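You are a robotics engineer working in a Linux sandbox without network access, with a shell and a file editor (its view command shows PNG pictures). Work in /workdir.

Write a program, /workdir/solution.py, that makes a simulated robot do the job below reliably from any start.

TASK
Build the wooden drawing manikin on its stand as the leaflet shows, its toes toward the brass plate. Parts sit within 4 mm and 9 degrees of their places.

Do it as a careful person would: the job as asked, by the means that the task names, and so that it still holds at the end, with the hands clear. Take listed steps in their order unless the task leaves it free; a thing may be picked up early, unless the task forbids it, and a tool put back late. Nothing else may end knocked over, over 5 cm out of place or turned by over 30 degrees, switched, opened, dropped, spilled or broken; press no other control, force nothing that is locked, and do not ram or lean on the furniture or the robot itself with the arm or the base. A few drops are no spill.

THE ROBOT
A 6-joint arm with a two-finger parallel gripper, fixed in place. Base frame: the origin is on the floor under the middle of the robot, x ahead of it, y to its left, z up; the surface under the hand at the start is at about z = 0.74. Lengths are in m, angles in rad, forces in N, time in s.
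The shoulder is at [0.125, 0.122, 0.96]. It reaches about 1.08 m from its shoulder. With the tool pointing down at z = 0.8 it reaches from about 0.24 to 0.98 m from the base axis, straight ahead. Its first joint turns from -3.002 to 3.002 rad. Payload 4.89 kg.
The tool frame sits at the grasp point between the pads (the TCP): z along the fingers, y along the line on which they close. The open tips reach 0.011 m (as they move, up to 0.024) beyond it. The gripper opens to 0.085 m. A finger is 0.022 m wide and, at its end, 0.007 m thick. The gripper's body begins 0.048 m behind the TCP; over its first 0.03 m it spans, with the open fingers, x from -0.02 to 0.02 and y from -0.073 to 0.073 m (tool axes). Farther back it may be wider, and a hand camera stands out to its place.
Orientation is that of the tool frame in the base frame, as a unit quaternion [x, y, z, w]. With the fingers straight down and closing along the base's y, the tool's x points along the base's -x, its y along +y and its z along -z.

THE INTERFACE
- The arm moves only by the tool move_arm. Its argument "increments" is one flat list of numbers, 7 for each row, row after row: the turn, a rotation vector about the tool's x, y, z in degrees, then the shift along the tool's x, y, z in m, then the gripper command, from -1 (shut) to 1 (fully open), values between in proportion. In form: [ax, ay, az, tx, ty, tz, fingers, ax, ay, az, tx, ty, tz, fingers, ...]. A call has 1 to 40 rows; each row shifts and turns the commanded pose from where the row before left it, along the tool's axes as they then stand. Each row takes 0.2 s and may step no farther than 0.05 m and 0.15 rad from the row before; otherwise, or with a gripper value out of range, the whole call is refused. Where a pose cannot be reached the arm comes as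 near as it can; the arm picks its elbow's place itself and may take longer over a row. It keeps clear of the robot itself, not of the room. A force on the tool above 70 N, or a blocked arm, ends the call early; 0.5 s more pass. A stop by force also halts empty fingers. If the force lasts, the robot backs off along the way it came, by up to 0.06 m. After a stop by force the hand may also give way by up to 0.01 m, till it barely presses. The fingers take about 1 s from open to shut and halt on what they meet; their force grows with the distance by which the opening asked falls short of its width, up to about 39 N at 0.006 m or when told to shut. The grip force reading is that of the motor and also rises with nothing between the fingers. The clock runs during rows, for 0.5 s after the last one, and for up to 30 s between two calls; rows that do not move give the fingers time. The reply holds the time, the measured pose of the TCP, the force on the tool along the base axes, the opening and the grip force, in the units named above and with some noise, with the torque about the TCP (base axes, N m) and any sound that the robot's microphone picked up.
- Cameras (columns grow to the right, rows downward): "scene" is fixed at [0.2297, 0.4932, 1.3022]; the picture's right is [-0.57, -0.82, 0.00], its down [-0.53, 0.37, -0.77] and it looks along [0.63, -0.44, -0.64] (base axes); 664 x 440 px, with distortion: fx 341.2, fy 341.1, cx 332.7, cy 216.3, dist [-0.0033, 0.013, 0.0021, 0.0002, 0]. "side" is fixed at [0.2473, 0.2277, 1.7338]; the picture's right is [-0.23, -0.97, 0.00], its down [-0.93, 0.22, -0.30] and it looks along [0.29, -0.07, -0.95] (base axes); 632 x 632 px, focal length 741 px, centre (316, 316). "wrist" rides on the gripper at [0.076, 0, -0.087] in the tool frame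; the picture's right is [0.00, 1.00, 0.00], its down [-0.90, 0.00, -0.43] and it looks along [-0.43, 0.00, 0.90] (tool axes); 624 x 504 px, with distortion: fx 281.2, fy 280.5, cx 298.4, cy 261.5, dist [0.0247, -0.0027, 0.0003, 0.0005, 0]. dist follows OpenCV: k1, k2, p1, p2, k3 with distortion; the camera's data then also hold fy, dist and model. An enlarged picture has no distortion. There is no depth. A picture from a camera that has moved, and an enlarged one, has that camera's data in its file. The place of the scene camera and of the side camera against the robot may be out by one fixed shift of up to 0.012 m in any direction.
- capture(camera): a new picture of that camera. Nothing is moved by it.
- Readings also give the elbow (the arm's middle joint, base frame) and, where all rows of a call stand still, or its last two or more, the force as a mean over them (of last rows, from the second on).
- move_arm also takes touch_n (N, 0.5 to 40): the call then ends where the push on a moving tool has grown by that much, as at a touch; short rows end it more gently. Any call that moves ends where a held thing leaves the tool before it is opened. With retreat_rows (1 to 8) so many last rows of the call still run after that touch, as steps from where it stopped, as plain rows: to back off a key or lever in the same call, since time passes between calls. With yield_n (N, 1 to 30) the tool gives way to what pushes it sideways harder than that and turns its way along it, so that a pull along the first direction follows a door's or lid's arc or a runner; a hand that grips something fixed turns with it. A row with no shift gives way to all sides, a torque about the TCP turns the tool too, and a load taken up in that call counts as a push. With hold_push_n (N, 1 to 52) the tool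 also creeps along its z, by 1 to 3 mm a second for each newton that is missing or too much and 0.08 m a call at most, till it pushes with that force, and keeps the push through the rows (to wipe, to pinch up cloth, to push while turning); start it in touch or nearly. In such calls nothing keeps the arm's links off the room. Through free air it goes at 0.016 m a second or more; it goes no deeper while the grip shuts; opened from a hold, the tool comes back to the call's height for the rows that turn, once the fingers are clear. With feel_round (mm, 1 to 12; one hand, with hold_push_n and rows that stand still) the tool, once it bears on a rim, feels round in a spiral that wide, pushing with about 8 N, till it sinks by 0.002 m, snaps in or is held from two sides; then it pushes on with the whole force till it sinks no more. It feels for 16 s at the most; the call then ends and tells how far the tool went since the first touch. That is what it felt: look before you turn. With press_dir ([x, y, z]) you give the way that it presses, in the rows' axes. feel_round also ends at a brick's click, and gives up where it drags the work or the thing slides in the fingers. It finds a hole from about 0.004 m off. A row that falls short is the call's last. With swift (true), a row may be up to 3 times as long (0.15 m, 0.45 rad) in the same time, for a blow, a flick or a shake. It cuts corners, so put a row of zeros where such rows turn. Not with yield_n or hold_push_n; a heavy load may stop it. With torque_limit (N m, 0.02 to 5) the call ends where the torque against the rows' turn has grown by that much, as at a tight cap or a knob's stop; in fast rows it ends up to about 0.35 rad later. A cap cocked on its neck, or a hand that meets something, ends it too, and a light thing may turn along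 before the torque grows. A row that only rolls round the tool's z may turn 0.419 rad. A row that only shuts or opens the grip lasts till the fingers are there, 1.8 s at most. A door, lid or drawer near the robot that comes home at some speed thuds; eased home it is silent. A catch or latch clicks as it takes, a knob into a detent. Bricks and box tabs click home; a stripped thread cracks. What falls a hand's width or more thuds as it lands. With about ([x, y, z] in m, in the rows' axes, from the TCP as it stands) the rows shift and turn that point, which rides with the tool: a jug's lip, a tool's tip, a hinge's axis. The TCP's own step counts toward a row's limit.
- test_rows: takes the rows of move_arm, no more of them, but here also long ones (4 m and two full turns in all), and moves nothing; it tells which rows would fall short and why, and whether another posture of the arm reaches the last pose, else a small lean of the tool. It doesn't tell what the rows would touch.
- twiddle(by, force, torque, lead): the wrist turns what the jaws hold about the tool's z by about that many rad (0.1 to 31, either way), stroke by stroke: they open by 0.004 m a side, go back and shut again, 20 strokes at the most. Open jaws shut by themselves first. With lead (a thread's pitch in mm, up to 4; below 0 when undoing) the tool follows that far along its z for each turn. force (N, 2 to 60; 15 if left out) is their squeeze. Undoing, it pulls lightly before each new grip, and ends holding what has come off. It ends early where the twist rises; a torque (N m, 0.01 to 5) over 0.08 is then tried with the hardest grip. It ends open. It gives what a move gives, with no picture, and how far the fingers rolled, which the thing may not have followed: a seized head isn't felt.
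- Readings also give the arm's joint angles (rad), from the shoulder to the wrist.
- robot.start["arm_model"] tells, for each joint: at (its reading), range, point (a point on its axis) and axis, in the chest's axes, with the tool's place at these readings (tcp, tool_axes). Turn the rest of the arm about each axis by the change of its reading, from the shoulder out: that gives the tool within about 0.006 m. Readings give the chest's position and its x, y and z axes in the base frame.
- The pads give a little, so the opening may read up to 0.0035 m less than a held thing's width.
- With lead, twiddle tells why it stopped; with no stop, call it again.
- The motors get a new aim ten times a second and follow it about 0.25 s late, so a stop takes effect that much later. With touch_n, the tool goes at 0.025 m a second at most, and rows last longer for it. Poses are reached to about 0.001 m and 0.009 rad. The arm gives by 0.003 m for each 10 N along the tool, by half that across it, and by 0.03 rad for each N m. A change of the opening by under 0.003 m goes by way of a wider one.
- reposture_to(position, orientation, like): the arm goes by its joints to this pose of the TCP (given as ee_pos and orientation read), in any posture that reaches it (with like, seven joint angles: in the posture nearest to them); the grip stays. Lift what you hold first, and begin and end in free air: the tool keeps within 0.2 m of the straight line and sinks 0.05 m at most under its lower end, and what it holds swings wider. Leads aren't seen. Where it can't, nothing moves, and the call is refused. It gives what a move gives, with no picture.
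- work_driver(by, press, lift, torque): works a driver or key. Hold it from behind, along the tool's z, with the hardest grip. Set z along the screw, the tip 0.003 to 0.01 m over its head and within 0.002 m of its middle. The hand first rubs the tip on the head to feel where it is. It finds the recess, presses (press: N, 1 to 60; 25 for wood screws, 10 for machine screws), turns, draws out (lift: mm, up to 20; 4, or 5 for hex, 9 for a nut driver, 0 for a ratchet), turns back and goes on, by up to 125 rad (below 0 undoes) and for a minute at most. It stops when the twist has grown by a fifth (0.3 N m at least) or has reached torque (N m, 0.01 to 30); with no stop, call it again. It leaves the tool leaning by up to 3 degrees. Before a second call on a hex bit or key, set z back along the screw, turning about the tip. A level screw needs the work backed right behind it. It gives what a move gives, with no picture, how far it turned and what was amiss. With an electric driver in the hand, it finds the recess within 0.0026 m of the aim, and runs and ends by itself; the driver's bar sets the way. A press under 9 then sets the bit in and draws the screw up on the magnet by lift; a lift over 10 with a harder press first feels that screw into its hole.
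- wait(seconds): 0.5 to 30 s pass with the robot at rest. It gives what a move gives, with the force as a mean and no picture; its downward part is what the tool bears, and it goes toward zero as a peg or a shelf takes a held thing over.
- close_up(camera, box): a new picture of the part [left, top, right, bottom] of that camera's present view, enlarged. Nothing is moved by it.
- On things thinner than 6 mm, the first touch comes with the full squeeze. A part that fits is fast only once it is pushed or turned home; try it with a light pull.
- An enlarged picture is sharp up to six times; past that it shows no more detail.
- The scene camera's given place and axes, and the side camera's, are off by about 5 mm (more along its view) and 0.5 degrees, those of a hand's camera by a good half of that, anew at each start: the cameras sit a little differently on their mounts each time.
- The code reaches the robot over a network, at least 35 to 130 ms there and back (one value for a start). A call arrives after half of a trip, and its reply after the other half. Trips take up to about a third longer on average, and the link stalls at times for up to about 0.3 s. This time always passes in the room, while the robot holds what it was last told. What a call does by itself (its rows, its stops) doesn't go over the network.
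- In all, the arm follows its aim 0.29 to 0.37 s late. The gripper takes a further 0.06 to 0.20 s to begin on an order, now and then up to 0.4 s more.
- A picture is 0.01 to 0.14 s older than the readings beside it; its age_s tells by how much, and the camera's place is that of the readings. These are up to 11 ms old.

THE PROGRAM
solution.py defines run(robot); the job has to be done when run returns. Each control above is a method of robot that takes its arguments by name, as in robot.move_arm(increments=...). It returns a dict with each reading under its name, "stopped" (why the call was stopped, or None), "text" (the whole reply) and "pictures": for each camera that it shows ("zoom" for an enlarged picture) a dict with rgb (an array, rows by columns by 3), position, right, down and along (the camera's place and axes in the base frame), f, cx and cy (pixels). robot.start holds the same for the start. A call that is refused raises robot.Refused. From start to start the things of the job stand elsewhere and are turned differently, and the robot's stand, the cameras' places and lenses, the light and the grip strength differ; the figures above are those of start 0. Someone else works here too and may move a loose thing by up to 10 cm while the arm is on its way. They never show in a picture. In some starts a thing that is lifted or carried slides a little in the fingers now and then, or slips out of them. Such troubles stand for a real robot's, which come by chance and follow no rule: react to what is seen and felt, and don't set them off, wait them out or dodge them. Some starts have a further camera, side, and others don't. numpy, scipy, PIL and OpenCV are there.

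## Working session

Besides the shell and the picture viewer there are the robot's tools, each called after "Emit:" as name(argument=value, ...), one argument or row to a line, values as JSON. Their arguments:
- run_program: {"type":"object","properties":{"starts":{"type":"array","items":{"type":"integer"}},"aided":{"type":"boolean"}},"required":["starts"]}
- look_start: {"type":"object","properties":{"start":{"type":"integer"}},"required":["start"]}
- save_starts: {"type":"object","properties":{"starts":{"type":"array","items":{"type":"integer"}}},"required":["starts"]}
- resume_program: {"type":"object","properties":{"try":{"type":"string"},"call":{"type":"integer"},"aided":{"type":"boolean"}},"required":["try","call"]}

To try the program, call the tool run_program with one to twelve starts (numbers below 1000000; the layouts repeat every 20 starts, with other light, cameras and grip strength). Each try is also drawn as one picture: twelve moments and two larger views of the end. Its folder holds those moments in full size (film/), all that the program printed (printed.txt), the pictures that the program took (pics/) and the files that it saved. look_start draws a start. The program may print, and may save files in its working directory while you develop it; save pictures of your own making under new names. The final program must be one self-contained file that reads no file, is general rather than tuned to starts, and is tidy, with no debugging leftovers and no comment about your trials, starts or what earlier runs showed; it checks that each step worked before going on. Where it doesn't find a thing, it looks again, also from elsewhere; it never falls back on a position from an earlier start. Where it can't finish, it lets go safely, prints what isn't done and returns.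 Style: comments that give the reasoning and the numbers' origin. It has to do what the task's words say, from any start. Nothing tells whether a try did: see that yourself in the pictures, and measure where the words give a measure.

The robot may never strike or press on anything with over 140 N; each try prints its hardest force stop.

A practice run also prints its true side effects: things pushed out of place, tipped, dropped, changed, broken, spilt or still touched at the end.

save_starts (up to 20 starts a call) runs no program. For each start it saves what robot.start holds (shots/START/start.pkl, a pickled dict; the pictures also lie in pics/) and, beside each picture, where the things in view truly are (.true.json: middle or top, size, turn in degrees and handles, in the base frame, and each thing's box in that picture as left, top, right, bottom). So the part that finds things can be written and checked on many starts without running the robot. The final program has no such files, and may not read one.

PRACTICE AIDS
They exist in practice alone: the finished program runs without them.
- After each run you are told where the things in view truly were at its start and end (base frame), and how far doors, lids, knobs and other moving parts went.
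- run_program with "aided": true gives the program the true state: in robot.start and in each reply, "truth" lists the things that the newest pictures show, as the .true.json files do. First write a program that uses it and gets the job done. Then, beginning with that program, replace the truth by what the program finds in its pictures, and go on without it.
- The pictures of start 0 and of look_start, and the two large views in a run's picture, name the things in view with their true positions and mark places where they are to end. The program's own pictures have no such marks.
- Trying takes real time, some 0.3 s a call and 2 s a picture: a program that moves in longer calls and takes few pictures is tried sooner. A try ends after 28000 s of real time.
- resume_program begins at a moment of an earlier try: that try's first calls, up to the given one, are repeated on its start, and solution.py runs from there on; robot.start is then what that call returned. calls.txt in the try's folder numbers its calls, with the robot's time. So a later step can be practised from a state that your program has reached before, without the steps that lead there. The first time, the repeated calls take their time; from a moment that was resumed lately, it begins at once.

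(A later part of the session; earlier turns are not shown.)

```bash
cd /workdir; cat src/i_hand.py src/z_run.py
```

```text
# ---------------------------------------------------------------- handling parts

SLACK = 9.0        # the fingers open this much wider than a part to go round it or to let it go
SHUT = 1 - SLACK   # the width of a grip for which they stay all but shut
SHOVE = 60         # the stroke that pushes a part out of a gap: about a limb's length
BARRED = 3         # after so many failures at one pose, only others are tried


class Handler(Lookout):
    """Chooses grips, and picks parts up, carries them and sets them down."""

    def __init__(self, robot):
        super().__init__(robot)
        self.misses = []   # (a pose of the tool at which something has failed, as how many failures that counts)

    def free_spots(self, room_needed):
        """Places on the table with that much room round them, in among the things and so well inside its edges."""
        room = self.room
        things = [thing for thing in room.things if not (self.load and thing is self.load.thing)]
        corners = [thing.middle for thing in things] + [moved(room.leaflet.pose, (x, -60, 0)) for x in (-200, 0, 200)]
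        spots = [a * t + b * (1 - t) for a, b in itertools.combinations(corners, 2) for t in (0.2, 0.35, 0.5, 0.65, 0.8)]
        cloud = np.vstack([moved(thing.pose, thing.shape.cloud[::5])[:, :2] for thing in things])
        free = []
        for spot in sorted(spots, key=lambda spot: np.linalg.norm((spot - room.stand.middle)[:2])):
            if np.linalg.norm(cloud - spot[:2], axis=1).min() > room_needed \
                    and all(np.linalg.norm(other[:2] - spot[:2]) > 50 for other in free):
                free.append(np.r_[spot[:2], room.table])
        return free

    def resting_places(self, kind, count):
        """Frames on the table, turned every way, in which there is room for a part."""
        return [upright(spot, yaw) for spot in self.free_spots(SHAPES[kind].radius + 30)[:count] for yaw in range(0, 360, 30)]

    # ------------------------------------------------------------ choosing

    def room_cost(self, tool, width, thing, leeway=0):
        """The cost of having the hand at tool, shut on thing and open round it; infinite where it can't be."""
        if lean_of(tool @ about("x", 180)) > 56:
            return np.inf
        there, above = self.room.kin.joints(tool), self.room.kin.joints(along_pads(tool, 70))
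        if there is None or above is None:
            return np.inf
        cost = 0
        for rise, gap in ((0, width + SLACK), (0, width), (30, width + SLACK), (70, width + SLACK)):
            cost = max(cost, crowding(self.room.clearance(along_pads(tool, rise), gap, but=thing, going_up=True) + leeway))
            if cost == np.inf:
                return cost
        failures = sum(count for miss, count in self.misses
                       if np.hypot(*(tool - miss)[:2, 3]) < 20 and apart(tool, miss)[1] < 25)
        cost += 60 * failures if failures < BARRED else np.inf
        # Near the ends of their ranges, the elbow and the last joint would leave no room for corrections.
        return cost + 200 * max(0, there[2] - 2.55, above[2] - 2.55) + 20 * max(0, abs(above[5]) - 2.6)

    def best_grip(self, thing, ends):
        """The best (cost, grip, end) for taking thing to one of the poses in ends, or None."""
        joints, known, best = self.room.kin.joints, {}, None

        def cost_at(tool, width):
            key = (np.round(tool, 2) + 0.0).tobytes()
            if key not in known:
                known[key] = self.room_cost(tool, width, thing)
            return known[key]

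        for grip in sorted(grips(thing, ends[0]), key=lambda grip: grip.cost) if ends else []:
            if best and grip.cost >= best[0]:
                break
            start = thing.pose @ grip.tool
            cost = grip.cost + cost_at(start, grip.width)
            if cost == np.inf or (best and cost >= best[0]):
                continue
            for end in ends:
                total = cost + cost_at(end @ grip.tool, grip.width)
                if total < np.inf:
                    total += np.abs(joints(end @ grip.tool) - joints(start)).max()
                    if best is None or total < best[0]:
                        best = total, grip, end
        return best

    def best_end(self, ends):
        """The one of ends to which the part, as it lies in the fingers, is best taken; or None.
        The grip is known by now, so 1 mm less of room will do."""
        load, joints = self.load, self.room.kin.joints
        costs = [self.room_cost(end @ inverse(load.grip), load.gap, load.thing, 1) for end in ends]
        costs = [cost + 3 * np.abs(joints(end @ inverse(load.grip)) - self.arm.joints).max()
                 if cost < np.inf else cost for cost, end in zip(costs, ends)]
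        return ends[np.argmin(costs)] if min(costs, default=np.inf) < np.inf else None

    def last_grips(self, kind, goal, thing=None):
        """The grips on an upright part that suit the pose goal, as (cost, grip), the best first."""
        found = [(grip.cost + self.room_cost(goal @ grip.tool, grip.width, thing), grip)
                 for grip in grips(Thing(kind, np.eye(4)), goal)]
        return sorted(found, key=lambda pair: pair[0])

    def halfway(self, thing, goal):
        """For a part that can't be taken straight to goal: a (cost, grip, end) that sets it down in the open, as
        near to upright as can be, and so turned that a good grip can take it on from there."""
        kind = thing.kind
        # Near the stand if it can be, but there the manikin may be in the arm's way.
        for count, rest in itertools.product((4, 14), sorted(rests(kind), key=lean_of)):
            onward = [(grip.cost, grip) for better in rests(kind) if lean_of(better) < lean_of(rest) - 30
                      for end in landings(kind, better) for grip in grips(Thing(kind, rest), end)]
            onward = sorted(onward or self.last_grips(kind, goal, thing), key=lambda pair: pair[0])[:4]
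            suitable = [place for place in self.resting_places(kind, count) if any(
                self.room_cost(place @ rest @ grip.tool, grip.width, thing) < 10
                for cost, grip in onward if cost < onward[0][0] + 15)]
            plans = [self.best_grip(thing, [place @ end for place in suitable]) for end in landings(kind, rest)]
            if any(plans):
                return min(filter(None, plans), key=lambda plan: plan[0])
        return None

    def allow_brushing(self, thing):
        """The leaflet is light and gives way to a finger. So if a part lies against it, keep 5 mm less off it."""
        leaflet = self.room.leaflet
        way = min(moved(leaflet.pose, leaflet.shape.cloud) - thing.middle, key=np.linalg.norm)
        if np.linalg.norm(way) < 30:
            leaflet.pose = shift(*unit((leaflet.middle - thing.middle) * (1, 1, 0)) * 5) @ leaflet.pose

    # ------------------------------------------------------------ picking and carrying

    def load_has_slid(self):
        """Whether the part has slid in the fingers since the last look. If so, put its new grip on record."""
        arm, load = self.arm, self.load
        if arm.gap < load.gap - 6:
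            raise Trouble(f"the {load.thing.kind} is no longer held")
        view = self.zoom((moved(arm.pose @ load.grip, load.thing.shape.corners[::3])[:, None] + CUBE * 5).reshape(-1, 3))
        grip = load.likeness.new_grip(view) if load.likeness else load.grip
        if grip is not None:
            load.grip, load.likeness = grip, Likeness(view, arm.mount, load.thing, grip)
        load.thing.pose = arm.pose @ load.grip
        return grip is not None

    def reach(self, goal_now, opening=None):
        """Go to the pose that goal_now() gives. It is asked anew if the stand is shifted or the load slides."""
        arm, room = self.arm, self.room
        for _ in range(8):
            goal = goal_now()
            if self.load and np.all(np.less(apart(arm.aim, goal), (30, 25))):
                across, inward = [], line(arm.aim, goal, 6)
            elif way := self.way_to(goal, opening):
                across, inward = way
            else:
                self.misses.append((goal, BARRED))
                if np.allclose(goal_now(), goal):
                    break
                continue
            # The hand stops for a look before it comes near the stand, before it goes in, and at the goal.
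            far = len(list(itertools.takewhile(lambda pose: room.keeps_off(pose, arm.gap), across)))
            for leg in (across[:far], across[far:], inward):
                if leg is inward and opening:
                    arm.fingers(opening)
                if leg:
                    arm.travel(leg)
                    slid = self.load and self.load_has_slid()
                    if not room.keeps_off(goal, arm.gap) and self.stand_has_moved() or slid:
                        break
            else:
                return
        raise NoWay("there is no clear way")

    def over(self, thing, grip):
        """The pose above a grip from which the camera sees the part between the open fingers."""
        tool = thing.pose @ grip.tool
        top = max(thing.corners[:, 2].max() + 15, self.room.table + CARRY_HEIGHT)
        return along_pads(tool, top - hand_bottom(tool, grip.width))

    def come_over(self, thing, grip):
        """Go above a grip, and see from there exactly where the part is. Gives the grip's pose."""
        self.reach(lambda: self.over(thing, grip), grip.width + SLACK)
        fit = self.refit(thing, [self.zoom(thing.corners)], 3)
        if fit.match < 0.55:
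            raise Lost(thing, "is not where it was")
        thing.pose = fit.change @ thing.pose
        if self.room_cost(thing.pose @ grip.tool, grip.width, thing, 1) == np.inf:
            raise Trouble(f"the {thing.kind} needs another grip")
        self.arm.go(self.over(thing, grip))
        return thing.pose @ grip.tool

    def take(self, thing, grip):
        """Take hold of a part where it lies."""
        arm, tool = self.arm, self.come_over(thing, grip)
        above = arm.aim
        blocked = arm.feel(tool, 6)
        if not blocked:
            arm.fingers(0)
        if blocked or abs(arm.gap - grip.width) > 3:
            arm.fingers(grip.width + SLACK)
            arm.go(above, 10)
            raise Lost(thing, "was not caught between the fingers")
        # The pads centre the part between them and turn it square; along them it stays where it stood.
        x, _, z = (inverse(arm.pose) @ tool)[:3, 3]
        self.load = Load(thing, shift(x, 0, z) @ inverse(grip.tool), arm.gap)
        self.load_has_slid()

    def lift(self, height=16):
        """Slowly; and unless told otherwise, so far that a limb is off its 10 mm peg on the rack."""
        self.arm.go(shift(0, 0, height) @ self.arm.aim, 4)

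    def best_shove(self, thing):
        """For a part that lies where the open fingers can't get round it: a (grip, way) that puts them down shut
        behind it and pushes it out into the open; or None."""
        room, cloud = self.room, moved(thing.pose, thing.shape.cloud)
        low, high = cloud[:, 2].min(), cloud[:, 2].max()
        around = np.vstack([moved(other.pose, other.shape.cloud) for other in room.things if other is not thing])
        around = KDTree(around[(around[:, 2] > low + 4) & (around[:, 2] < high), :2])

        def merit(course):
            """The room round the part on its way, up to where it would be pushed into something. It should also
            get out from under the manikin, but not toward the table's front edge."""
            gaps = [around.query((cloud[::4] + course[:3, 0] * gone)[:, :2])[0].min() for gone in range(0, SHOVE, 4)]
            gaps = list(itertools.takewhile(lambda gap: gap > min(gaps[0], 4) - 2, gaps))
            out = (thing.middle + course[:3, 0] * 4 * len(gaps) - room.stand.middle)[:2]
            return np.minimum(gaps, 25).sum() + np.linalg.norm(out) - 2 * max(0, -out @ room.leaflet.pose[:2, 1] - 40)

        for course in sorted((about("z", heading) for heading in range(0, 360, 10)), key=merit, reverse=True)[:24]:
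            way, ahead = course[:3, 0] * SHOVE, cloud @ course[:3, 0]
            rear = cloud[ahead < ahead.min() + 2].mean(0)
            heights = np.arange(low + 2.5, cloud[ahead < ahead.min() + 12, 2].max() - 3, 5)
            for height, push, aside, back in itertools.product(heights, pushes(), (0, 5, -5), (11, 17)):
                tool = shift(*rear[:2], height) @ course @ shift(-back, aside, 0) @ push
                if all(self.room_cost(shift(*way * share) @ tool, SHUT, thing if share else None) < 100
                       for share in np.linspace(0, 1, 4)):
                    return Grip(inverse(thing.pose) @ tool, SHUT, 0), way
        return None

    def shove(self, thing, grip, way):
        """No part needs 2 N to slide, so at 4 N it has met something."""
        arm, tool = self.arm, self.come_over(thing, grip)
        above = arm.aim
        if not arm.feel(tool, 4):
            arm.feel(shift(*way) @ tool, 4, 3)
            arm.go(shift(*-unit(way) * 4) @ arm.aim)
        arm.go(shift(0, 0, above[2, 3] - arm.aim[2, 3]) @ arm.aim, 10)

    def turn_stand(self, angle):
        """Take the stand by the flat sides of its 4 mm rod, lift it a little and turn it on the spot."""
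        arm, stand = self.arm, self.room.stand
        grip = min((shift(0, 0, 212) @ pointing(side, 0) for side in (90, 270)), key=lambda grip: sum(
            self.room_cost(self.spin_of_stand(turn) @ stand.pose @ grip, 4, stand) for turn in (0, angle)))
        self.reach(lambda: shift(0, 0, 60) @ stand.pose @ grip, 4 + 2 * SLACK)
        if not arm.feel(stand.pose @ grip, 4):
            arm.fingers(0)
            self.lift(3)
            arm.follow(line(arm.aim, self.spin_of_stand(angle) @ arm.aim, 2, 2))
            self.lift(-3)
            self.move_built(self.spin_of_stand(angle))
            arm.fingers(4 + 2 * SLACK)
        self.lift(60)

    # ------------------------------------------------------------ setting down

    def let_go(self, end):
        arm, load = self.arm, self.load
        arm.fingers(load.gap + SLACK)
        self.load, load.thing.pose = None, end
        # Up, till the fingertips are past the part and the camera sees all of it.
        arm.go(along_pads(arm.aim, max(35, load.thing.corners[:, 2].max() + 6 - hand_bottom(arm.aim, arm.gap))), 9)

    def set_down(self, ends):
        """Put the part on the table, in the best of the poses in ends."""
        arm, load, end = self.arm, self.load, None

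        def hover():
            nonlocal end
            end = self.best_end(ends)
            if end is None:
                raise NoWay(f"the {load.thing.kind} can't be set down as it lies in the fingers")
            return shift(0, 0, 25) @ end @ inverse(load.grip)

        self.reach(hover)
        tool = end @ inverse(load.grip)
        arm.feel(shift(0, 0, -6) @ tool, 2, 2)
        self.let_go(shift(*(arm.pose[:3, 3] - tool[:3, 3]) * (1, 1, 0)) @ end)

    def put_aside(self):
        """Put the part on the table in the most upright way that its grip allows; else just as it hangs.
        If there is no way even to that, put it on what is right below it."""
        arm, thing = self.arm, self.load.thing
        lowest = min(thing.corners[:, 2].min(), hand_bottom(arm.pose, arm.gap) - TIP_CLEARANCE)
        ways = [end for rest in sorted(rests(thing.kind), key=lean_of) for end in landings(thing.kind, rest)]
        places = self.resting_places(thing.kind, 6)
        for way in ways + [shift(*-thing.middle[:2], -lowest) @ thing.pose]:
            ends = [place @ way for place in places]
            if self.best_end(ends) is not None:
                with contextlib.suppress(NoWay):
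                    return self.set_down(ends)
        arm.feel(shift(0, 0, self.room.table - hand_bottom(arm.aim, arm.gap, self.load)) @ arm.aim, 2)
        self.let_go(arm.pose @ self.load.grip)


def run(robot):
    job = Job(robot)
    try:
        job.build()
        print("The manikin is built.")
    except (Trouble, Hopeless, robot.Refused) as reason:
        print(f"Stopped: {reason}. Not on the stand:", ", ".join(seat.kind for seat in job.seats if not seat.part) or "nothing")
        with contextlib.suppress(Trouble, Hopeless, robot.Refused):
            job.give_up()
```

```bash
cd /workdir; cat src/j_job.py; cat dev/exp6.py; cat dev/lg.sh
```

```text
# ---------------------------------------------------------------- the job

# With how many newtons a part is pushed home: first, and if that isn't enough. The chamfers turn a push into a
# sideways force, and at shoulder height 1 N of that tips the stand; an elbow sinks under even less.
PUSHES = {"foot": (3.5, 7), "shin": (3.5, 7), "thigh": (3.5, 7), "pelvis": (2.5, 5), "waist ball": (2.5, 5),
          "chest": (2.5, 5), "head": (2.5, 5), "upper arm": (2.5, 3, 3), "forearm": (0.7,)}
# Where the socket is tried, round by round: (along the camera's view, across it). A chamfer catches 1.6 mm of error;
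# the arm's own error is new with each move, and the camera is least sure along its view.
PROBES = [[(0, 0)], [(0, 0), (1.6, 0), (-1.6, 0)], [(0, 1.5), (0, -1.5), (3, 0), (-3, 0)]]
# An arm that is let go tips about the rim of its shoulder till the peg holds it.
SAG = shift(10.5, 0, 0) @ about("y", 3.7) @ shift(-10.5, 0, 0)
REGRIP = 70   # the cost of setting a part down to take it anew: more than that of a second-best grip in the open


class Seat:
    """A part's place, on the seats below. plunge is how far above that place its socket meets the peg, pin or rod.

    The chest has some play on the rod and each arm on its shoulder, so the place of an arm's part is given in
    the frame of the part that carries it; any other in that of the stand.
    """

    def __init__(self, kind, x, z, plunge, below=(), yaw=0):
        self.kind, self.plunge, self.below = kind, plunge, below
        self.pose = upright((x, 0, z), yaw)
        self.carrier = below[0] if kind in ("upper arm", "forearm") else None
        self.sag = SAG if kind == "upper arm" else np.eye(4)
        self.part = None


def seats():
    """In the leaflet's order. Each height is the one below plus that part's own; the rod ends at 233, the pins at 50."""
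    feet = [Seat("foot", x, 20, 30) for x in (-16, 16)]
    shins = [Seat("shin", x, 40, 10, [foot]) for x, foot in zip((-16, 16), feet)]
    thighs = [Seat("thigh", x, 98, 10, [shin]) for x, shin in zip((-16, 16), shins)]
    pelvis = Seat("pelvis", 0, 158, 75, thighs)
    ball = Seat("waist ball", 0, 186, 47, [pelvis])
    chest = Seat("chest", 0, 204, 29, [ball])
    head = Seat("head", 0, 261.15, 10, [chest])
    arms = [Seat("upper arm", x, 34.07, 10, [chest], yaw) for x, yaw in ((-42, 180), (42, 0))]
    return feet + shins + thighs + [pelvis, ball, chest, head] + arms + [Seat("forearm", 52, 14.57, 10, [arm]) for arm in arms]


class Job(Handler):
    def __init__(self, robot):
        super().__init__(robot)
        self.seats = seats()
        self.lost_near = None   # where a part was missed that has not been looked for yet
        self.shaken = False     # whether something may have shifted the stand or knocked a part off it

    def lose(self, thing):
        """Have a part looked for afresh, round where it was."""
        self.lost_near = thing.middle
        self.forget(thing)

    def place_of(self, seat):
        return (seat.carrier.part if seat.carrier else self.room.stand).pose @ seat.pose

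    def ends_of(self, seat):
        return [self.place_of(seat) @ about("z", yaw) for yaw in ALIKE[seat.kind]]

    def nearest_end(self, seat, thing):
        return min(self.ends_of(seat), key=lambda end: apart(end, thing.pose)[1])

    def height_on(self, seat, thing, over=4):
        """How far above its place a part is that has the seat's peg, pin or rod in its socket, or at most over mm
        under it; else None."""
        x, y, z = (inverse(self.place_of(seat)) @ thing.pose)[:3, 3]
        return z if np.hypot(x, y) < 8 and z < seat.plunge + over and lean_of(thing.pose) < 20 else None

    # ------------------------------------------------------------ looking at what is built

    def follow_play(self, seats, views):
        """Fit the parts on these seats, each with all that it carries, within the play of its socket."""
        for seat in seats:
            parts = [seat.part]
            for other in self.seats:
                if other.part and other.carrier and other.carrier.part in parts:
                    parts.append(other.part)
            play = 0.7 if seat.carrier else 0.4
            fit = self.fit([seat.part], views, (play, play, 0.1, 0.1, 0.1, 3), 4, seat.part.pose)
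            for part in parts if fit.match > 0.5 and fit.points > 25 else []:
                part.pose = fit.change @ part.pose

    def measure_carrier(self, seat):
        """From straight above the seat of an arm's part: where the play of chest and upper arm has put it."""
        carriers = [carrier for carrier in (seat.carrier.carrier, seat.carrier) if carrier]
        now = yaw_of(self.arm.aim @ about("x", 180))
        choices = [(distance, now + turn, 0) for distance in (220, 260, 320) for turn in (0, 45, -45, 90, -90, 135, -135, 180)]
        if self.view_from(self.place_of(seat)[:3, 3], choices, (0, -0.42, 1)):
            for carrier in carriers:
                self.follow_play([carrier], [self.zoom(np.vstack([carrier.part.corners + 6, carrier.part.corners - 6]))])

    def side_views(self, things):
        """For each of these parts on the stand, its pictures from the manikin's left and right."""
        points, views = np.vstack([thing.corners for thing in things]), [[] for _ in things]
        for turn in (-50, 50):
            choices = [(distance, yaw_of(self.room.stand.pose) - 90 + side + turn + more, tilt)
                       for more in (0, 20, -20) for side in (0, 180) for distance in range(280, 500, 40) for tilt in (35, 20)]
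            if self.view_from((points.min(0) + points.max(0)) / 2, choices, (0, -0.2, 1)):
                for thing, its_views in zip(things, views):
                    its_views.append(self.zoom((thing.middle + CUBE * (thing.shape.radius + 5) * 0.8)))
        return views

    def find_on(self, seat, thing, views, starts):
        """The pose near its seat in which the views show a part best, fitted from each of starts; or None."""
        play, best = 1.5 if seat.carrier else 0.5, (0.5, None)
        for index, start in enumerate(starts):
            freedom = (2, 2, 3, 5, 5, 6) if index else (play, play, 3, 1, 1, 3)
            thing.pose = start
            fit = self.fit([thing], views, freedom, 3, start)
            # The first start is the likeliest, so another must fit clearly better.
            if fit.points >= 25 and fit.match - 0.08 * bool(index) > best[0]:
                best = fit.match - 0.08 * bool(index), fit.change @ start
        thing.pose = starts[0] if best[1] is None else best[1]
        return best[1]

    def is_home(self, seat, thing):
        """Within three quarters of the task's 4 mm and 9 degrees, which leaves the rest for the camera's error.
        An upper arm must be right down, as it would else give way under the forearm."""
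        off = inverse(self.nearest_end(seat, thing) @ seat.sag) @ thing.pose
        turn = 0 if ALIKE[seat.kind] is ROUND else abs(yaw_of(off))
        return np.linalg.norm(off[:3, 3]) < 3 and max(lean_of(off), turn) < 6.5 \
            and (seat.kind != "upper arm" or off[2, 3] < 1.7)

    def examine(self, seat, thing, views):
        """Tell from side views whether a part is home. One that has stuck sits higher, and may lean; a forearm
        has nothing that keeps it from being turned."""
        end = self.nearest_end(seat, thing) @ seat.sag
        heights = sorted({0, 5, 10, *range(int(seat.plunge), 10, -5)})
        starts = [end] + [end @ shift(0, 0, height) for height in heights] \
            + [end @ shift(0, 0, 6) @ about(axis, lean) for axis in "xy" for lean in (-10, 10)] \
            + [end @ about("z", yaw) for yaw in (-60, -30, 30, 60, 90) if seat.kind == "forearm"]
        if self.find_on(seat, thing, views, starts) is None:
            self.shaken = True
            raise Lost(thing, "did not stay on")
        if not self.is_home(seat, thing):
            raise Trouble(f"the {thing.kind} is not home")

    def check_seat(self, seat, thing):
        """See that the part just let go is home: from where the hand is, and in doubt from two sides."""
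        if self.find_on(seat, thing, [self.zoom(thing.corners)], [thing.pose @ seat.sag]) is None \
                or not self.is_home(seat, thing):
            self.examine(seat, thing, self.side_views([thing])[0])
        thing.pose = self.nearest_end(seat, thing) @ seat.sag   # the socket is more exact than the camera
        seat.part = thing
        self.room.built.append(thing)

    def inspect(self):
        """Measure the stand anew and look at the parts that carry nothing: if these are home, so is all below them."""
        self.measure_stand()
        filled = [seat for seat in self.seats if seat.part]
        tops = [seat for seat in filled if not any(seat in other.below for other in filled)]
        for seat in tops:
            if seat.carrier:
                self.measure_carrier(seat)
        for seat, views in zip(tops, self.side_views([seat.part for seat in tops]) if tops else []):
            thing, pose = seat.part, seat.part.pose
            try:
                self.examine(seat, thing, views)
            except Trouble:
                seat.part = None
                self.room.built.remove(thing)
                raise
            thing.pose = pose
        self.shaken = False

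    # ------------------------------------------------------------ fitting a part

    def press(self, seat, end):
        """Lower the part along its seat's axis, giving way to what the chamfers tell. Gives the height that is left."""
        arm, pushes = self.arm, list(PUSHES[seat.kind])

        def height(tool):
            return (inverse(end) @ tool @ self.load.grip)[2, 3]

        for _ in range(10):
            arm.feel(shift(*-end[:3, 2] * (height(arm.aim) + 3)) @ arm.aim, pushes[0], 2)
            if height(arm.pose) < 1.5:
                break
            arm.rest()
            sideways = arm.force * (1, 1, 0)
            if np.linalg.norm(sideways) > 0.7 + 0.15 * abs(arm.force[2]):
                # The arm gives 0.15 mm for each newton; a little more gets it off the chamfer.
                arm.send([shift(*unit(sideways) * min(0.35 + 0.15 * np.linalg.norm(sideways), 1)) @ arm.aim])
            elif len(pushes) > 1:
                pushes.pop(0)
            else:
                break
        return height(arm.pose)

    def insert(self, seat, end, probes):
        """Try the socket at each of the probes. Tells whether it went on so far that the part can be let go."""
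        arm = self.arm
        entry = end @ shift(0, 0, seat.plunge + 2.5) @ inverse(self.load.grip)
        along, across = unit(entry[:3, 0] * (1, 1, 0)), unit(entry[:3, 1] * (1, 1, 0))
        for a, b in probes:
            arm.feel(shift(*along * a + across * b) @ entry, PUSHES[seat.kind][-1])
            self.press(seat, end)
            slid = self.load_has_slid()
            # With 6.5 mm of the peg in its socket it stays on, and mostly drops home by itself.
            if (inverse(end) @ self.load.thing.pose)[2, 3] < seat.plunge - 6.5:
                return True
            arm.go(shift(*end[:3, 2] * (entry[2, 3] - arm.aim[2, 3] + 5 * slid)) @ arm.aim, 4)
            if slid:
                break
        return False

    def place(self, seat):
        """Take the part in the fingers to its seat, and let go of it there."""
        end = None

        def hover():
            """The pose for the last look. A leg passes the rod by under 2 mm, so it keeps 8 mm farther off if it can."""
            nonlocal end
            end = self.best_end(self.ends_of(seat))
            if end is None:
                raise NoWay(f"the {seat.kind} can't be put on as it lies in the fingers")
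            out = (end[:3, 3] - self.room.stand.pose[:3, 3]) * (1, 1, 0) / 2 * (seat.carrier is None)
            above = end @ shift(0, 0, seat.plunge + 15) @ inverse(self.load.grip)
            return max(shift(*out) @ above, above, key=lambda pose: self.room.clearance(pose, self.load.gap, self.load))

        for probes in PROBES:
            if probes is not PROBES[0] and seat.carrier:
                self.measure_carrier(seat)
            self.reach(hover)
            if self.insert(seat, end, probes):
                return self.let_go(end)
            self.shaken = probes is not PROBES[0]
        raise Trouble(f"the {seat.kind} does not go on")

    def reseat(self, seat):
        """Set a part straight that has stuck on its way down, and push it home. Pulling might lift what is below."""
        arm, load = self.arm, self.load
        end, height = self.nearest_end(seat, load.thing), self.height_on(seat, load.thing) or 0
        arm.follow(line(arm.aim, end @ shift(0, 0, height) @ inverse(load.grip), 1, 2))
        if self.press(seat, end) > seat.plunge - 6.5:
            raise Trouble(f"the {seat.kind} is stuck")
        self.let_go(end)

    def unload(self, seat):
        """Get the hand empty after a mishap."""
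        arm, load, thing = self.arm, self.load, self.load.thing
        arm.rest()
        thing.pose = arm.pose @ load.grip
        height = self.height_on(seat, thing, 40)
        if arm.gap > load.gap - 6:
            if height is not None and height < seat.plunge + 10:
                arm.feel(shift(0, 0, seat.plunge + 15 - height) @ arm.aim, 10)
            self.put_aside()
            return self.lose(thing)
        self.shaken = True
        if height is not None:   # it may have fallen home
            self.let_go(self.nearest_end(seat, thing))
            return self.check_seat(seat, thing)
        self.load = None
        raise Lost(thing, "slipped out of the fingers")

    # ------------------------------------------------------------ the whole of it

    def access(self, seat, thing=None):
        """The cost of the best grip at a seat, with thing out of the way; infinite if there is none."""
        return self.last_grips(seat.kind, self.place_of(seat), thing)[0][0]

    def choose(self, seat, parts):
        """Which of the parts to take, by which grip, and where to set it down first (None for nowhere); or None."""
        stuck = [thing for thing in parts if self.height_on(seat, thing) is not None]
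        # One that has fallen over is first stood up on the table: the slanting grip for that holds poorly.
        standing = [thing for thing in parts if lean_of(thing.pose) < 5]
        plans = [(plan[0], thing, plan[1], None) for thing in stuck or standing
                 if (plan := self.best_grip(thing, self.ends_of(seat)))]
        cheapest = min([np.inf] + [plan[0] for plan in plans])
        for thing in parts if cheapest > REGRIP and not (stuck and plans) else []:
            onward = REGRIP + self.access(seat, thing)
            if onward < cheapest and (plan := self.halfway(thing, self.place_of(seat))):
                plans.append((plan[0] + onward, thing, *plan[1:]))
        if not plans and self.access(seat, parts[0]) < np.inf:   # make room round it
            near = [thing for thing in self.loose if 0 < np.linalg.norm(thing.middle - parts[0].middle) < 80]
            plans = [(plan[0], thing, *plan[1:]) for thing in near if (plan := self.halfway(thing, thing.pose))]
        return min(plans, key=lambda plan: plan[0])[1:] if plans else None

    def make_way(self, seat, thing):
        """No grip is left to try: change what stands in the way, and give all grips a new chance."""
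        shove = not self.best_grip(thing, [thing.pose]) and self.best_shove(thing)
        self.misses = []
        if shove:
            self.shove(thing, *shove)
        elif seat in self.seats[:4] and self.access(seat, thing) == np.inf:
            return self.ease_legs()
        raise Lost(thing, "offered no grip")

    def step(self, seat):
        """Get one part onto the seat, or at least to where it can be taken there."""
        if self.lost_near is not None or seat.kind not in [thing.kind for thing in self.loose]:
            self.search(seat.kind, self.lost_near)
            self.lost_near = None
        if seat.carrier:
            self.measure_carrier(seat)
        parts = [thing for thing in self.loose if thing.kind == seat.kind]
        if self.misses:
            self.allow_brushing(parts[0])
        choice = self.choose(seat, parts)
        if not choice:
            return self.make_way(seat, parts[0])
        thing, grip, stop = choice
        stuck = self.height_on(seat, thing) is not None
        self.take(thing, grip)
        if stop is not None:
            self.lift()
            self.set_down([stop])
            return self.lose(thing)
        if stuck:
            self.reseat(seat)
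        else:
            self.lift()
            self.place(seat)
        self.check_seat(seat, thing)
        self.misses = []

    def order_legs(self):
        """Of two parts side by side, that one goes first whose seat would be harder to get at beside the other."""
        for index in (0, 2, 4):
            pair, costs = self.seats[index:index + 2], []
            for seat, other in (pair, pair[::-1]):
                self.room.things.append(Thing(other.kind, self.place_of(other)))
                costs.append(self.access(seat))
                self.room.things.pop()
            self.seats[index:index + 2] = pair if costs[0] >= costs[1] else pair[::-1]

    def ease_legs(self):
        """Close to the robot, the arm can't fold far enough to get at a leg on the near side of the rod.
        Then turn the stand as little as will do, and by 8 degrees more for a margin."""
        for angle in (8, -8, 18, -18, 32, -32):
            self.move_built(self.spin_of_stand(angle))
            suits = all(self.access(seat) < np.inf for seat in self.seats[:4] if not seat.part)
            self.move_built(self.spin_of_stand(-angle))
            if suits:
                self.shaken = True
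                self.turn_stand(angle + 8 * np.sign(angle))
                return self.order_legs()
        raise Trouble("the arm can't get at the legs' places")

    def build(self):
        self.find_scene()
        self.measure_stand(calibrate=True)
        self.search("foot")
        self.order_legs()
        tries = collections.Counter()
        while True:
            seat = next((seat for seat in self.seats if not seat.part), None)
            tries[seat] += 1
            if tries[seat] > 24:
                raise Hopeless("trying again has not helped")
            try:
                if self.load:
                    self.unload(seat)
                    continue
                self.back_out()
                if self.shaken or not seat:
                    self.inspect()
                    if not seat:
                        return
                else:
                    self.step(seat)
            except Trouble as trouble:
                print(f"Trying again: {trouble}.")
                self.misses.append((self.arm.pose, 1))
                if isinstance(trouble, Lost):
                    self.lose(trouble.thing)

    def give_up(self):
        """Put down what is held, and take the hand clear."""
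        if self.load:
            with contextlib.suppress(Trouble):
                self.put_aside()
        if self.room.stand and not self.load:
            self.look_down_on(self.room.stand.middle)
def run(robot):
    j=Job(robot); ol=j.order_legs; first=[1]
    def order():
        if first:
            first.pop(); d=j.room.stand.pose[:2,3]-j.room.kin.chest[:2,3]; y=(yaw_of(j.room.stand.pose)-bearing_of(d)-25.8)%360
            if np.linalg.norm(d)<400:
                log('TURN from',y); j.turn_stand(wrapped(135-y,180)); j.measure_stand()
        ol()
    j.order_legs=order
    try: j.build()
    except (Trouble,Hopeless) as e:
        print('stopped',e); j.give_up(); j.arm.robot.capture(camera='scene')
#!/bin/bash
# usage: lg.sh RUN [from-line-regex] ; coarse log
grep -v "^\[[0-9]* #[0-9]*\]        " $1/log.txt | sed -n "/${2:-.}/,\$p" | sed 's/  */ /g; s/\[ /[/g' | cut -c1-${3:-170}
```

```bash
cd /workdir; cat src/h_look.py
```

```text
# ---------------------------------------------------------------- looking round

SURVEY_HEIGHT = 1130   # of the TCP: the fingertips then pass 100 mm over the leaflet, the tallest thing on the table
KIT = ["foot", "shin", "thigh", "upper arm", "forearm"] * 2 + ["pelvis", "waist ball", "chest", "head"]


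def bearing_of(point):
    return np.degrees(np.arctan2(point[1], point[0]))


class Lookout:
    """Moves the hand's camera about and keeps the room's record of where things are."""

    def __init__(self, robot):
        self.arm = Arm(robot)
        self.room = Room(self.arm.kin)
        self.load = None
        self.missing = list(KIT)   # the kinds of the parts whose place is not known
        self.misleading = []       # poses of the tool from which the stand has wrongly seemed shifted

    @property
    def loose(self):
        return [thing for thing in self.room.things if thing.kind in KIT and thing not in self.room.built
                and not (self.load and thing is self.load.thing)]

    def forget(self, thing):
        self.room.things.remove(thing)
        self.missing.append(thing.kind)

    # ------------------------------------------------------------ pictures

    def way_to(self, goal, opening=None):
        """The best way to goal that the robot itself agrees to, as Room.routes gives them; or None."""
        arm, room = self.arm, self.room
        ways = room.carries(arm.aim, goal, self.load) if self.load else room.routes(arm.aim, goal, (arm.gap, opening or arm.gap))
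        for across, inward in itertools.islice(ways, 24):
            anywhere, at_goal = arm.objections(across + inward)
            if not anywhere:
                return across, inward
            if at_goal:
                break
        return None

    def back_out(self):
        """If no way is seen out from among the things, go gently back the way that the hand came in."""
        arm, room, way = self.arm, self.room, [self.arm.aim]
        if not room.is_trapped(arm.aim, arm.gap):
            return
        while arm.trail and not (room.keeps_off(way[-1], arm.gap) and room.passable(way[-1], arm.gap)):
            way += line(way[-1], arm.trail.pop(), 10)
        arm.follow(way, touch_n=10)
        arm.trail = []

    def view_from(self, point, choices, ray=(0, 0, 1)):
        """Go to the first free place of choices (distance, azimuth, tilt) that has point on that ray of the camera."""
        arm, room = self.arm, self.room
        for distance, azimuth, tilt in choices:
            turn = pointing(azimuth, tilt)
            goal = shift(*point - moved(turn @ arm.mount, unit(ray) * distance)) @ turn
            lower = shift(0, 0, -20) @ goal
            if room.keeps_off(lower, arm.gap) and room.passable(lower, arm.gap, self.load) \
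                    and room.clearance(goal, arm.gap, self.load) > 25 and (way := self.way_to(goal)):
                arm.travel(way[0] + way[1])
                return True
        return False

    def zoom(self, points):
        """A picture that these points just fill, enlarged at most the six times that stay sharp."""
        lens = self.arm.lens
        size = np.array(lens["rgb"].shape[1::-1])
        local = moved(inverse(self.arm.pose @ self.arm.mount), points)
        at = lens["f"] * local[:, :2] / np.maximum(local[:, 2:], 10) + [lens["cx"], lens["cy"]]
        low, high = np.clip(at.min(0), 0, size), np.clip(at.max(0), 0, size)
        half = size / 2 * np.clip(((high - low + 24) / size).max(), 1 / 6, 1)
        middle = np.clip((low + high) / 2, half, size - half)
        return self.arm.picture(tuple(np.round(np.r_[middle - half, middle + half])))

    def tiles(self):
        """The upper three fifths of the picture, which the fingers leave free, in two halves that overlap."""
        height, width = self.arm.lens["rgb"].shape[:2]
        return [self.arm.picture((left * width, 0, (left + 0.6) * width, 0.6 * height)) for left in (0, 0.4)]

    def fit(self, things, views, freedom, doubt, pivot=None, **more):
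        if self.load and self.load.thing not in things:
            self.load.thing.pose = views[0].tool @ self.load.grip
        others = [thing for thing in self.room.things if thing not in things]
        pivot = upright(things[0].pose[:3, 3], 0) if pivot is None else pivot
        return Fit(things, others, views, self.arm.mount, pivot, freedom, doubt, **more)

    def refit(self, thing, views, doubt):
        """Fit a part that lies loose. One on its side may have rolled or may lean on something, which it takes two
        views to tell."""
        tipping = (0.3, 4, 4) if lean_of(thing.pose) > 5 and len(views) > 1 else (0.05, 0, 0)
        return self.fit([thing], views, (doubt, doubt, *tipping, 6), doubt,
                        upright(moved(thing.pose, thing.shape.mass_centre), 0))

    # ------------------------------------------------------------ the stand and what stands round it

    def views_from_above(self, stops):
        """A picture from each of the stops (bearing, azimuth, tilt) that is in reach, high over all things."""
        arm, views = self.arm, []
        for bearing, azimuth, tilt in stops:
            goal = about("z", bearing) @ shift(540, 0, SURVEY_HEIGHT) @ pointing(azimuth, tilt)
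            if way := arm.kin.swing(arm.aim, goal, 45):
                arm.travel(way)
                views.append(arm.picture())
        return views

    def find_leaflet(self, views, stand):
        """The leaflet's pose, or None. Its print gives its plane; where it stands in that plane, its edges tell."""
        rough, width = spot_leaflet(views, self.arm.mount, stand)
        facing = bearing_of(stand if rough is None else moved(rough, (0, 75, 0)))
        if width < 340 and abs(facing + 17) < 50:   # the print is 380 mm wide, so some of it was out of the pictures
            views = views + self.views_from_above([(facing + turn, 180 - 1.5 * turn, 35) for turn in (-10, 10)])
            rough, _ = spot_leaflet(views, self.arm.mount, stand)
        best = 0.75, None
        for along in range(-150, 151, 25) if rough is not None else []:
            leaflet = Thing("leaflet", rough @ shift(along, 0, 0))
            fit = self.fit([leaflet], views, (12, 12, 0.01, 0, 0, 3), 12, leaflet.pose, mount_freedom=(3, 0.3))
            if fit.match > best[0] and fit.points > 100:
                best = fit.match, fit.change @ leaflet.pose
        return best[1]

    def find_scene(self):
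        """The stand, the leaflet and, if it shows, the rack: well enough to keep clear of them."""
        arm, room, views = self.arm, self.room, []
        arm.go(shift(0, 0, SURVEY_HEIGHT - arm.aim[2, 3]) @ arm.aim, 40)
        ahead = [(15, 180, 0), (15, 180, 35), (-17, 180, 35), (-17, 180, 0), (-50, 180, 0), (-50, 180, 35)]
        aside = [(-45, 130, 15), (-30, 180, -15), (-15, 130, 20), (-15, 230, 20), (0, 180, -15), (15, 230, 15)]
        for stops in (ahead[::1 if bearing_of(arm.aim[:3, 3]) > -17 else -1], aside, ahead):
            views += self.views_from_above(stops)
            middle = spot_stand(views, arm.mount, room.table)
            if middle is None:
                continue
            foot = np.r_[middle[:2], room.table]
            cast = table_colour(views, arm.mount, foot)
            arm.cast, views = arm.cast * cast, [view.without(cast) for view in views]
            leaflet = self.find_leaflet(views, foot)
            if leaflet is not None:
                room.stand = Thing("stand", stand_pose(views, arm.mount, middle, room.table))
                room.leaflet = Thing("leaflet", leaflet)
                room.things, room.built = [room.stand, room.leaflet], [room.stand]
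                return self.note_rack(views)
        raise Hopeless("the stand and its leaflet are not to be seen")

    def note_rack(self, views):
        """Put the rack on record if it shows. If it has been shifted, so have the parts on it."""
        room = self.room
        poses = [pose for view in views if (pose := spot_rack(view, view.tool @ self.arm.mount, room.table)) is not None]
        if not poses or room.rack and apart(poses[0], room.rack.pose)[0] < 15:
            return
        for thing in self.loose if room.rack else []:
            if self.ground_at(thing.middle) == room.table + 12:
                self.forget(thing)
        if room.rack:
            room.things.remove(room.rack)
        room.rack = Thing("rack", poses[0])
        room.things.append(room.rack)

    def view_stand(self):
        """Pictures of the stand from all round: steep and flat in turn, and high and low in the picture."""
        stand, views = self.room.stand, []
        for turn, tilt, row in ((60, 25, 0), (120, -10, 0.15), (180, 45, -0.4), (240, -10, 0), (300, 35, -0.3)):
            choices = [(distance, bearing_of(stand.middle) + turn, lean)
                       for distance in range(240, 500, 30) for lean in (tilt, tilt - 15)]
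            if self.view_from(moved(stand.pose, (0, 0, 40)), choices, (0, -0.35 if self.load else row, 1)):
                views += [self.zoom(moved(stand.pose, stand.shape.pieces[0].points)), self.arm.picture()]
        return views

    def move_built(self, change):
        for thing in self.room.built:
            thing.pose = change @ thing.pose

    def spin_of_stand(self, angle):
        """The change of pose that turns the stand about the middle of its disc."""
        disc = self.room.stand.pose @ shift(0, -6, 0)
        return disc @ about("z", angle) @ inverse(disc)

    def respot_stand(self, views):
        """Put the stand's rough pose on record, if it shows in these views."""
        arm, room = self.arm, self.room
        middle = spot_stand(views, arm.mount, room.table)
        if middle is not None:
            self.move_built(stand_pose(views, arm.mount, middle, room.table) @ inverse(room.stand.pose))
        return middle is not None

    def find_turn(self, views):
        """Fingers and manikin may hide the plate, so try every turn. A fit draws in from 20 degrees off."""
        stand, found = self.room.stand, []
        for yaw in range(0, 360, 20):
            fit = self.fit(self.room.built, views, (6, 6, 0.01, 0, 0, 6), 8)
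            found.append((fit.match - 0.08 * bool(yaw), fit.change @ stand.pose))
            self.move_built(self.spin_of_stand(20))
        self.move_built(max(found, key=lambda pair: pair[0])[1] @ inverse(stand.pose))

    def measure_stand(self, calibrate=False):
        """The stand's exact pose from all round. With calibrate, also the table's height and the camera's true mount."""
        arm, room = self.arm, self.room
        for turn in (180, 130, 230, 180):
            choices = [(distance, bearing_of(room.stand.middle) + turn, 15) for distance in (560, 520, 480)]
            if self.view_from(room.stand.pose[:3, 3], choices, (0, -0.35, 1)):
                self.respot_stand([arm.picture()])
            views = self.view_stand()
            if len(views) < 6 or not self.respot_stand(views):
                continue
            self.find_turn(views[1::2])
            fit = self.fit(room.built, views, (6, 6, 1 if calibrate else 0.01, 0, 0, 6), 8,
                           mount_freedom=(4, 0.4) if calibrate else (0, 0))
            # If the stand was shifted between two views, some of them disagree with the rest.
            if fit.match > 0.6 and fit.worst > 0.45:
                self.move_built(fit.change)
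                arm.mount, room.table = fit.mount, room.stand.pose[2, 3]
                return
        raise Hopeless("the stand is not to be found")

    def stand_has_moved(self):
        """Whether the stand seems to be no longer where it was, by what shows of it from here. If so, find it again."""
        room, here, before = self.room, self.arm.pose, self.room.stand.pose
        if any(np.all(np.less(apart(here, pose), (20, 10))) for pose in self.misleading):
            return False
        fit = self.fit(room.built, [self.arm.picture()], (3, 3, 0.05, 0, 0, 2), 3)
        distance, angle = apart(before, fit.change @ before)
        # One slanting view may be off by 5 mm or 3 degrees, and by more if it shows only a short piece of the edge.
        if fit.points < 40 or fit.match > 0.45 and (fit.points < 100 or distance < 5.5 and angle < 3.5):
            return False
        self.measure_stand()
        self.misleading = self.misleading + [here] if apart(before, room.stand.pose)[0] < 2 else []
        return True

    # ------------------------------------------------------------ loose parts

    def spots(self):
        """Places that cover the strip of table before the leaflet; a scan takes in about 600 x 350 mm."""
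        room = self.room
        x = moved(inverse(room.leaflet.pose), room.stand.middle)[0]
        return [moved(room.leaflet.pose, (x + along, -out, 0)) for out, alongs in
                ((220, (-250, 20, 290)), (360, (250, -30, -300)), (80, (-350, -50, 250)), (250, (480, -550)))
                for along in alongs]

    def look_down_on(self, spot, turn=0):
        """From about 450 mm over the spot, with the spot amid the free part of the picture."""
        facing = yaw_of(self.room.leaflet.pose) - 90 + turn
        choices = [(distance, azimuth, tilt) for tilt in (0, 12, 25) for distance in (480, 430)
                   for azimuth in (facing, bearing_of(spot) + 180 + turn)]
        return self.view_from(np.r_[spot[:2], self.room.table], choices, (0, -0.35, 1))

    def patches(self, view):
        """The patches of wood that nothing known accounts for."""
        room, camera = self.room, view.tool @ self.arm.mount
        known = [(piece, pose) for piece, pose in posed(room.things) if piece.colour != "blue"
                 and piece is not room.stand.shape.pieces[0]]
        zoom = view.f / (camera[2, 3] - room.table)
        margin = cv2.getStructuringElement(cv2.MORPH_ELLIPSE, (int(2 * zoom) * 2 + 1,) * 2)
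        covered = cv2.dilate(silhouette(view, camera, known) | hidden(view, camera, []), margin)
        stand = cv2.dilate(silhouette(view, camera, posed([room.stand])), margin, iterations=2)
        wood, bright, found = wood_mask(view, zoom, stand) & ~covered, shades(view)[2], []
        # The floor has the colour of wood and merges with a part at the table's edge; but it is wider, and darker.
        floor = cv2.dilate(wide_part(wood, 35 * zoom), margin)
        covered, shore = covered | floor, cv2.dilate(floor, margin)
        for contour in cv2.findContours(wood & ~floor, cv2.RETR_EXTERNAL, cv2.CHAIN_APPROX_NONE)[0]:
            if contour.min() > 1 and np.all(contour.max(0) < view.size - 2) and cv2.contourArea(contour) > 40:
                mask = cv2.drawContours(np.zeros_like(covered), [contour], -1, 1, cv2.FILLED) & ~covered
                if not np.any(mask & shore) or cv2.mean(bright, mask)[0] > 1.15 * cv2.mean(bright, floor)[0]:
                    found.append(Patch(view, camera, mask, covered, room.table + 25))
        # From a forearm seen end on, 15 mm across, to the chest seen flat; and not behind the leaflet's foot.
        return [patch for patch in found if 110 < patch.area < 5000
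                and moved(inverse(room.leaflet.pose), patch.place)[1] < 200]

    def patch_at(self, view, place, within):
        near = [patch for patch in self.patches(view) if np.linalg.norm((patch.place - place)[:2]) < within]
        return max(near, key=lambda patch: patch.area, default=None)

    def ground_at(self, place):
        """The height of what a part at this place lies on: rack, stand or table."""
        room = self.room
        if np.all(abs(moved(inverse(room.rack.pose), place)[:2]) < (90, 60)):
            return room.table + 12
        return room.table + 20 * (np.linalg.norm((place - moved(room.stand.pose, (0, -6, 0)))[:2]) < 68)

    def flat_part(self, things, patch, views):
        """Of parts that lie flat, the one that fits best; and how well, from 0 to 1."""
        found = []
        for thing in things:
            fit = self.refit(thing, views, 3)
            thing.pose = fit.change @ thing.pose
            aside = presence(views[-1], views[-1].tool @ self.arm.mount, thing, self.room.things)
            found.append(((patch.overlap(thing) + fit.match + aside + 0.05 * (lean_of(thing.pose) < 5)) / 3, thing))
        return max(found, key=lambda pair: pair[0], default=(0, None))

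    def leaning_part(self, views, place, flat):
        """The missing part that fits the views when it may lie any way, if it does so clearly better than flat."""
        patches = [patch for view in views if (patch := self.patch_at(view, place, 45))]
        if len(patches) < 2:
            return None

        def score(thing, fit):
            return (np.mean([patch.overlap(thing) for patch in patches]) + fit.match) / 2

        best, part = max(0.68, score(flat, self.refit(flat, views, 0.5)) + 0.04 if flat else 0), None
        for thing in [thing for kind in sorted(set(self.missing)) for thing in leaning_guesses(patches, kind)]:
            fit = self.fit([thing], views, (1.5, 1.5, 1.5, 6, 6, 6), 2, upright(thing.middle, 0))
            thing.pose = fit.change @ thing.pose
            if score(thing, fit) > best and thing.corners[:, 2].min() > self.room.table - 3:
                best, part = score(thing, fit), thing
        return part

    def identify(self, view, place):
        """If a missing part fits the patch at this place, seen in view and then from aside, put it on record."""
        room, patch = self.room, self.patch_at(view, place, 20)
        if not patch or not self.missing:
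            return
        ground, few = self.ground_at(patch.place), len(set(self.missing)) <= 3
        things = guesses(patch, sorted(set(self.missing)), ground)
        if not things and not few:
            return
        # From above alone, a foot or a pelvis on its head looks like one that is upright, a thigh like the ball.
        place = np.r_[patch.place[:2], ground + 20]
        views = [view] + self.side_view(place, [view])
        score, part = self.flat_part(things, patch, views)
        part = part if score > 0.73 else None
        if few and score < 0.9:
            part = self.leaning_part(views + self.side_view(place, views), place, part) or part
        if part:
            if part.kind == "forearm" and ground == room.table + 12 and lean_of(part.pose) < 5:
                # Its hand shows its turn only roughly, but it is packed square to the rack.
                part.pose = upright(part.pose[:3, 3], yaw_of(room.rack.pose))
            self.missing.remove(part.kind)
            room.things.append(part)

    def side_view(self, place, earlier):
        """A list of one picture of this place, slanting by 30 degrees from another side than earlier ones; or none."""
        room, now = self.room, yaw_of(self.arm.aim @ about("x", 180))
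        seen_from = np.array([unit((view.tool @ self.arm.mount)[:3, 3] - place) for view in earlier])

        def awkwardness(azimuth):
            way = moved(about("z", azimuth) @ about("y", 30), (0, 0, 1))
            blocked = first_hit(posed(room.things), place + 280 * way, CUBE * 10 - 280 * way)
            in_front = sum(posed(room.things)[i][0].colour in ("steel", "wood", "paper") for i in blocked if i >= 0)
            return abs(wrapped(azimuth - now)) + 300 * np.any(seen_from @ way > 0.9) + 50 * in_front

        azimuths = sorted(now + np.arange(0, 360, 30), key=awkwardness)
        choices = [(distance, azimuth, 18) for some in (azimuths[:6], azimuths) for distance in (280, 360, 440) for azimuth in some]
        return [self.zoom(place + CUBE * (50, 50, 35))] if self.view_from(place, choices, (0, -0.25, 1)) else []

    def scan(self, spot, turn=0):
        """Look down on a spot: strike off the parts that are no longer there, and identify what is new."""
        if not self.look_down_on(spot, turn):
            return
        if self.arm.gap < OPEN - 5:
            self.arm.fingers(OPEN)
        room, views = self.room, self.tiles()
        self.note_rack(views)
        if room.rack and np.linalg.norm(room.rack.middle - spot) < 150:
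            fit = self.fit([room.rack], views, (6, 6, 0.01, 0, 0, 3), 10)
            room.rack.pose = fit.change @ room.rack.pose if fit.match > 0.6 else room.rack.pose
        for view in views:
            for thing in self.loose:
                if presence(view, view.tool @ self.arm.mount, thing, room.things) < 0.5:
                    self.forget(thing)
        places = []
        for view in views if room.rack and self.missing else []:
            for place in [patch.place for patch in self.patches(view)]:
                if np.linalg.norm((place - spot)[:2]) < 330 and all(np.linalg.norm(place - p) > 15 for p in places):
                    places.append(place)
        for view, place in [(self.zoom(place + CUBE * (55, 55, 25)), place) for place in places]:
            self.identify(view, place)

    def search(self, kind, near=None):
        """Look for the missing parts: first near a place, then all over. If one of this kind is not known by
        then, go on from other sides."""
        room = self.room
        for spot in self.spots():
            if not room.rack:
                self.scan(spot)
        if not room.rack:
            raise Hopeless("the rack is not to be seen")
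        if near is None:
            stops = [(room.rack.middle, 0)] + [(spot, 0) for spot in self.spots()[1:]]
        else:
            stops = [(near, 0), (near + (60, 0, 0), 70)] \
                + [(spot, 0) for spot in sorted(self.spots(), key=lambda spot: np.linalg.norm(spot - near))]
        for round_stops in (stops, [(spot + (40, 40, 0), -60) for spot in self.spots()[:9]], stops):
            for spot, turn in round_stops:
                self.scan(spot, turn)
                if not self.missing:
                    return
            if kind in [thing.kind for thing in self.loose]:
                return
            # One part that was taken for another keeps that other from being found, so begin afresh.
            for thing in self.loose if round_stops is not stops else []:
                self.forget(thing)
        raise Hopeless(f"the {kind} is not to be found")
```

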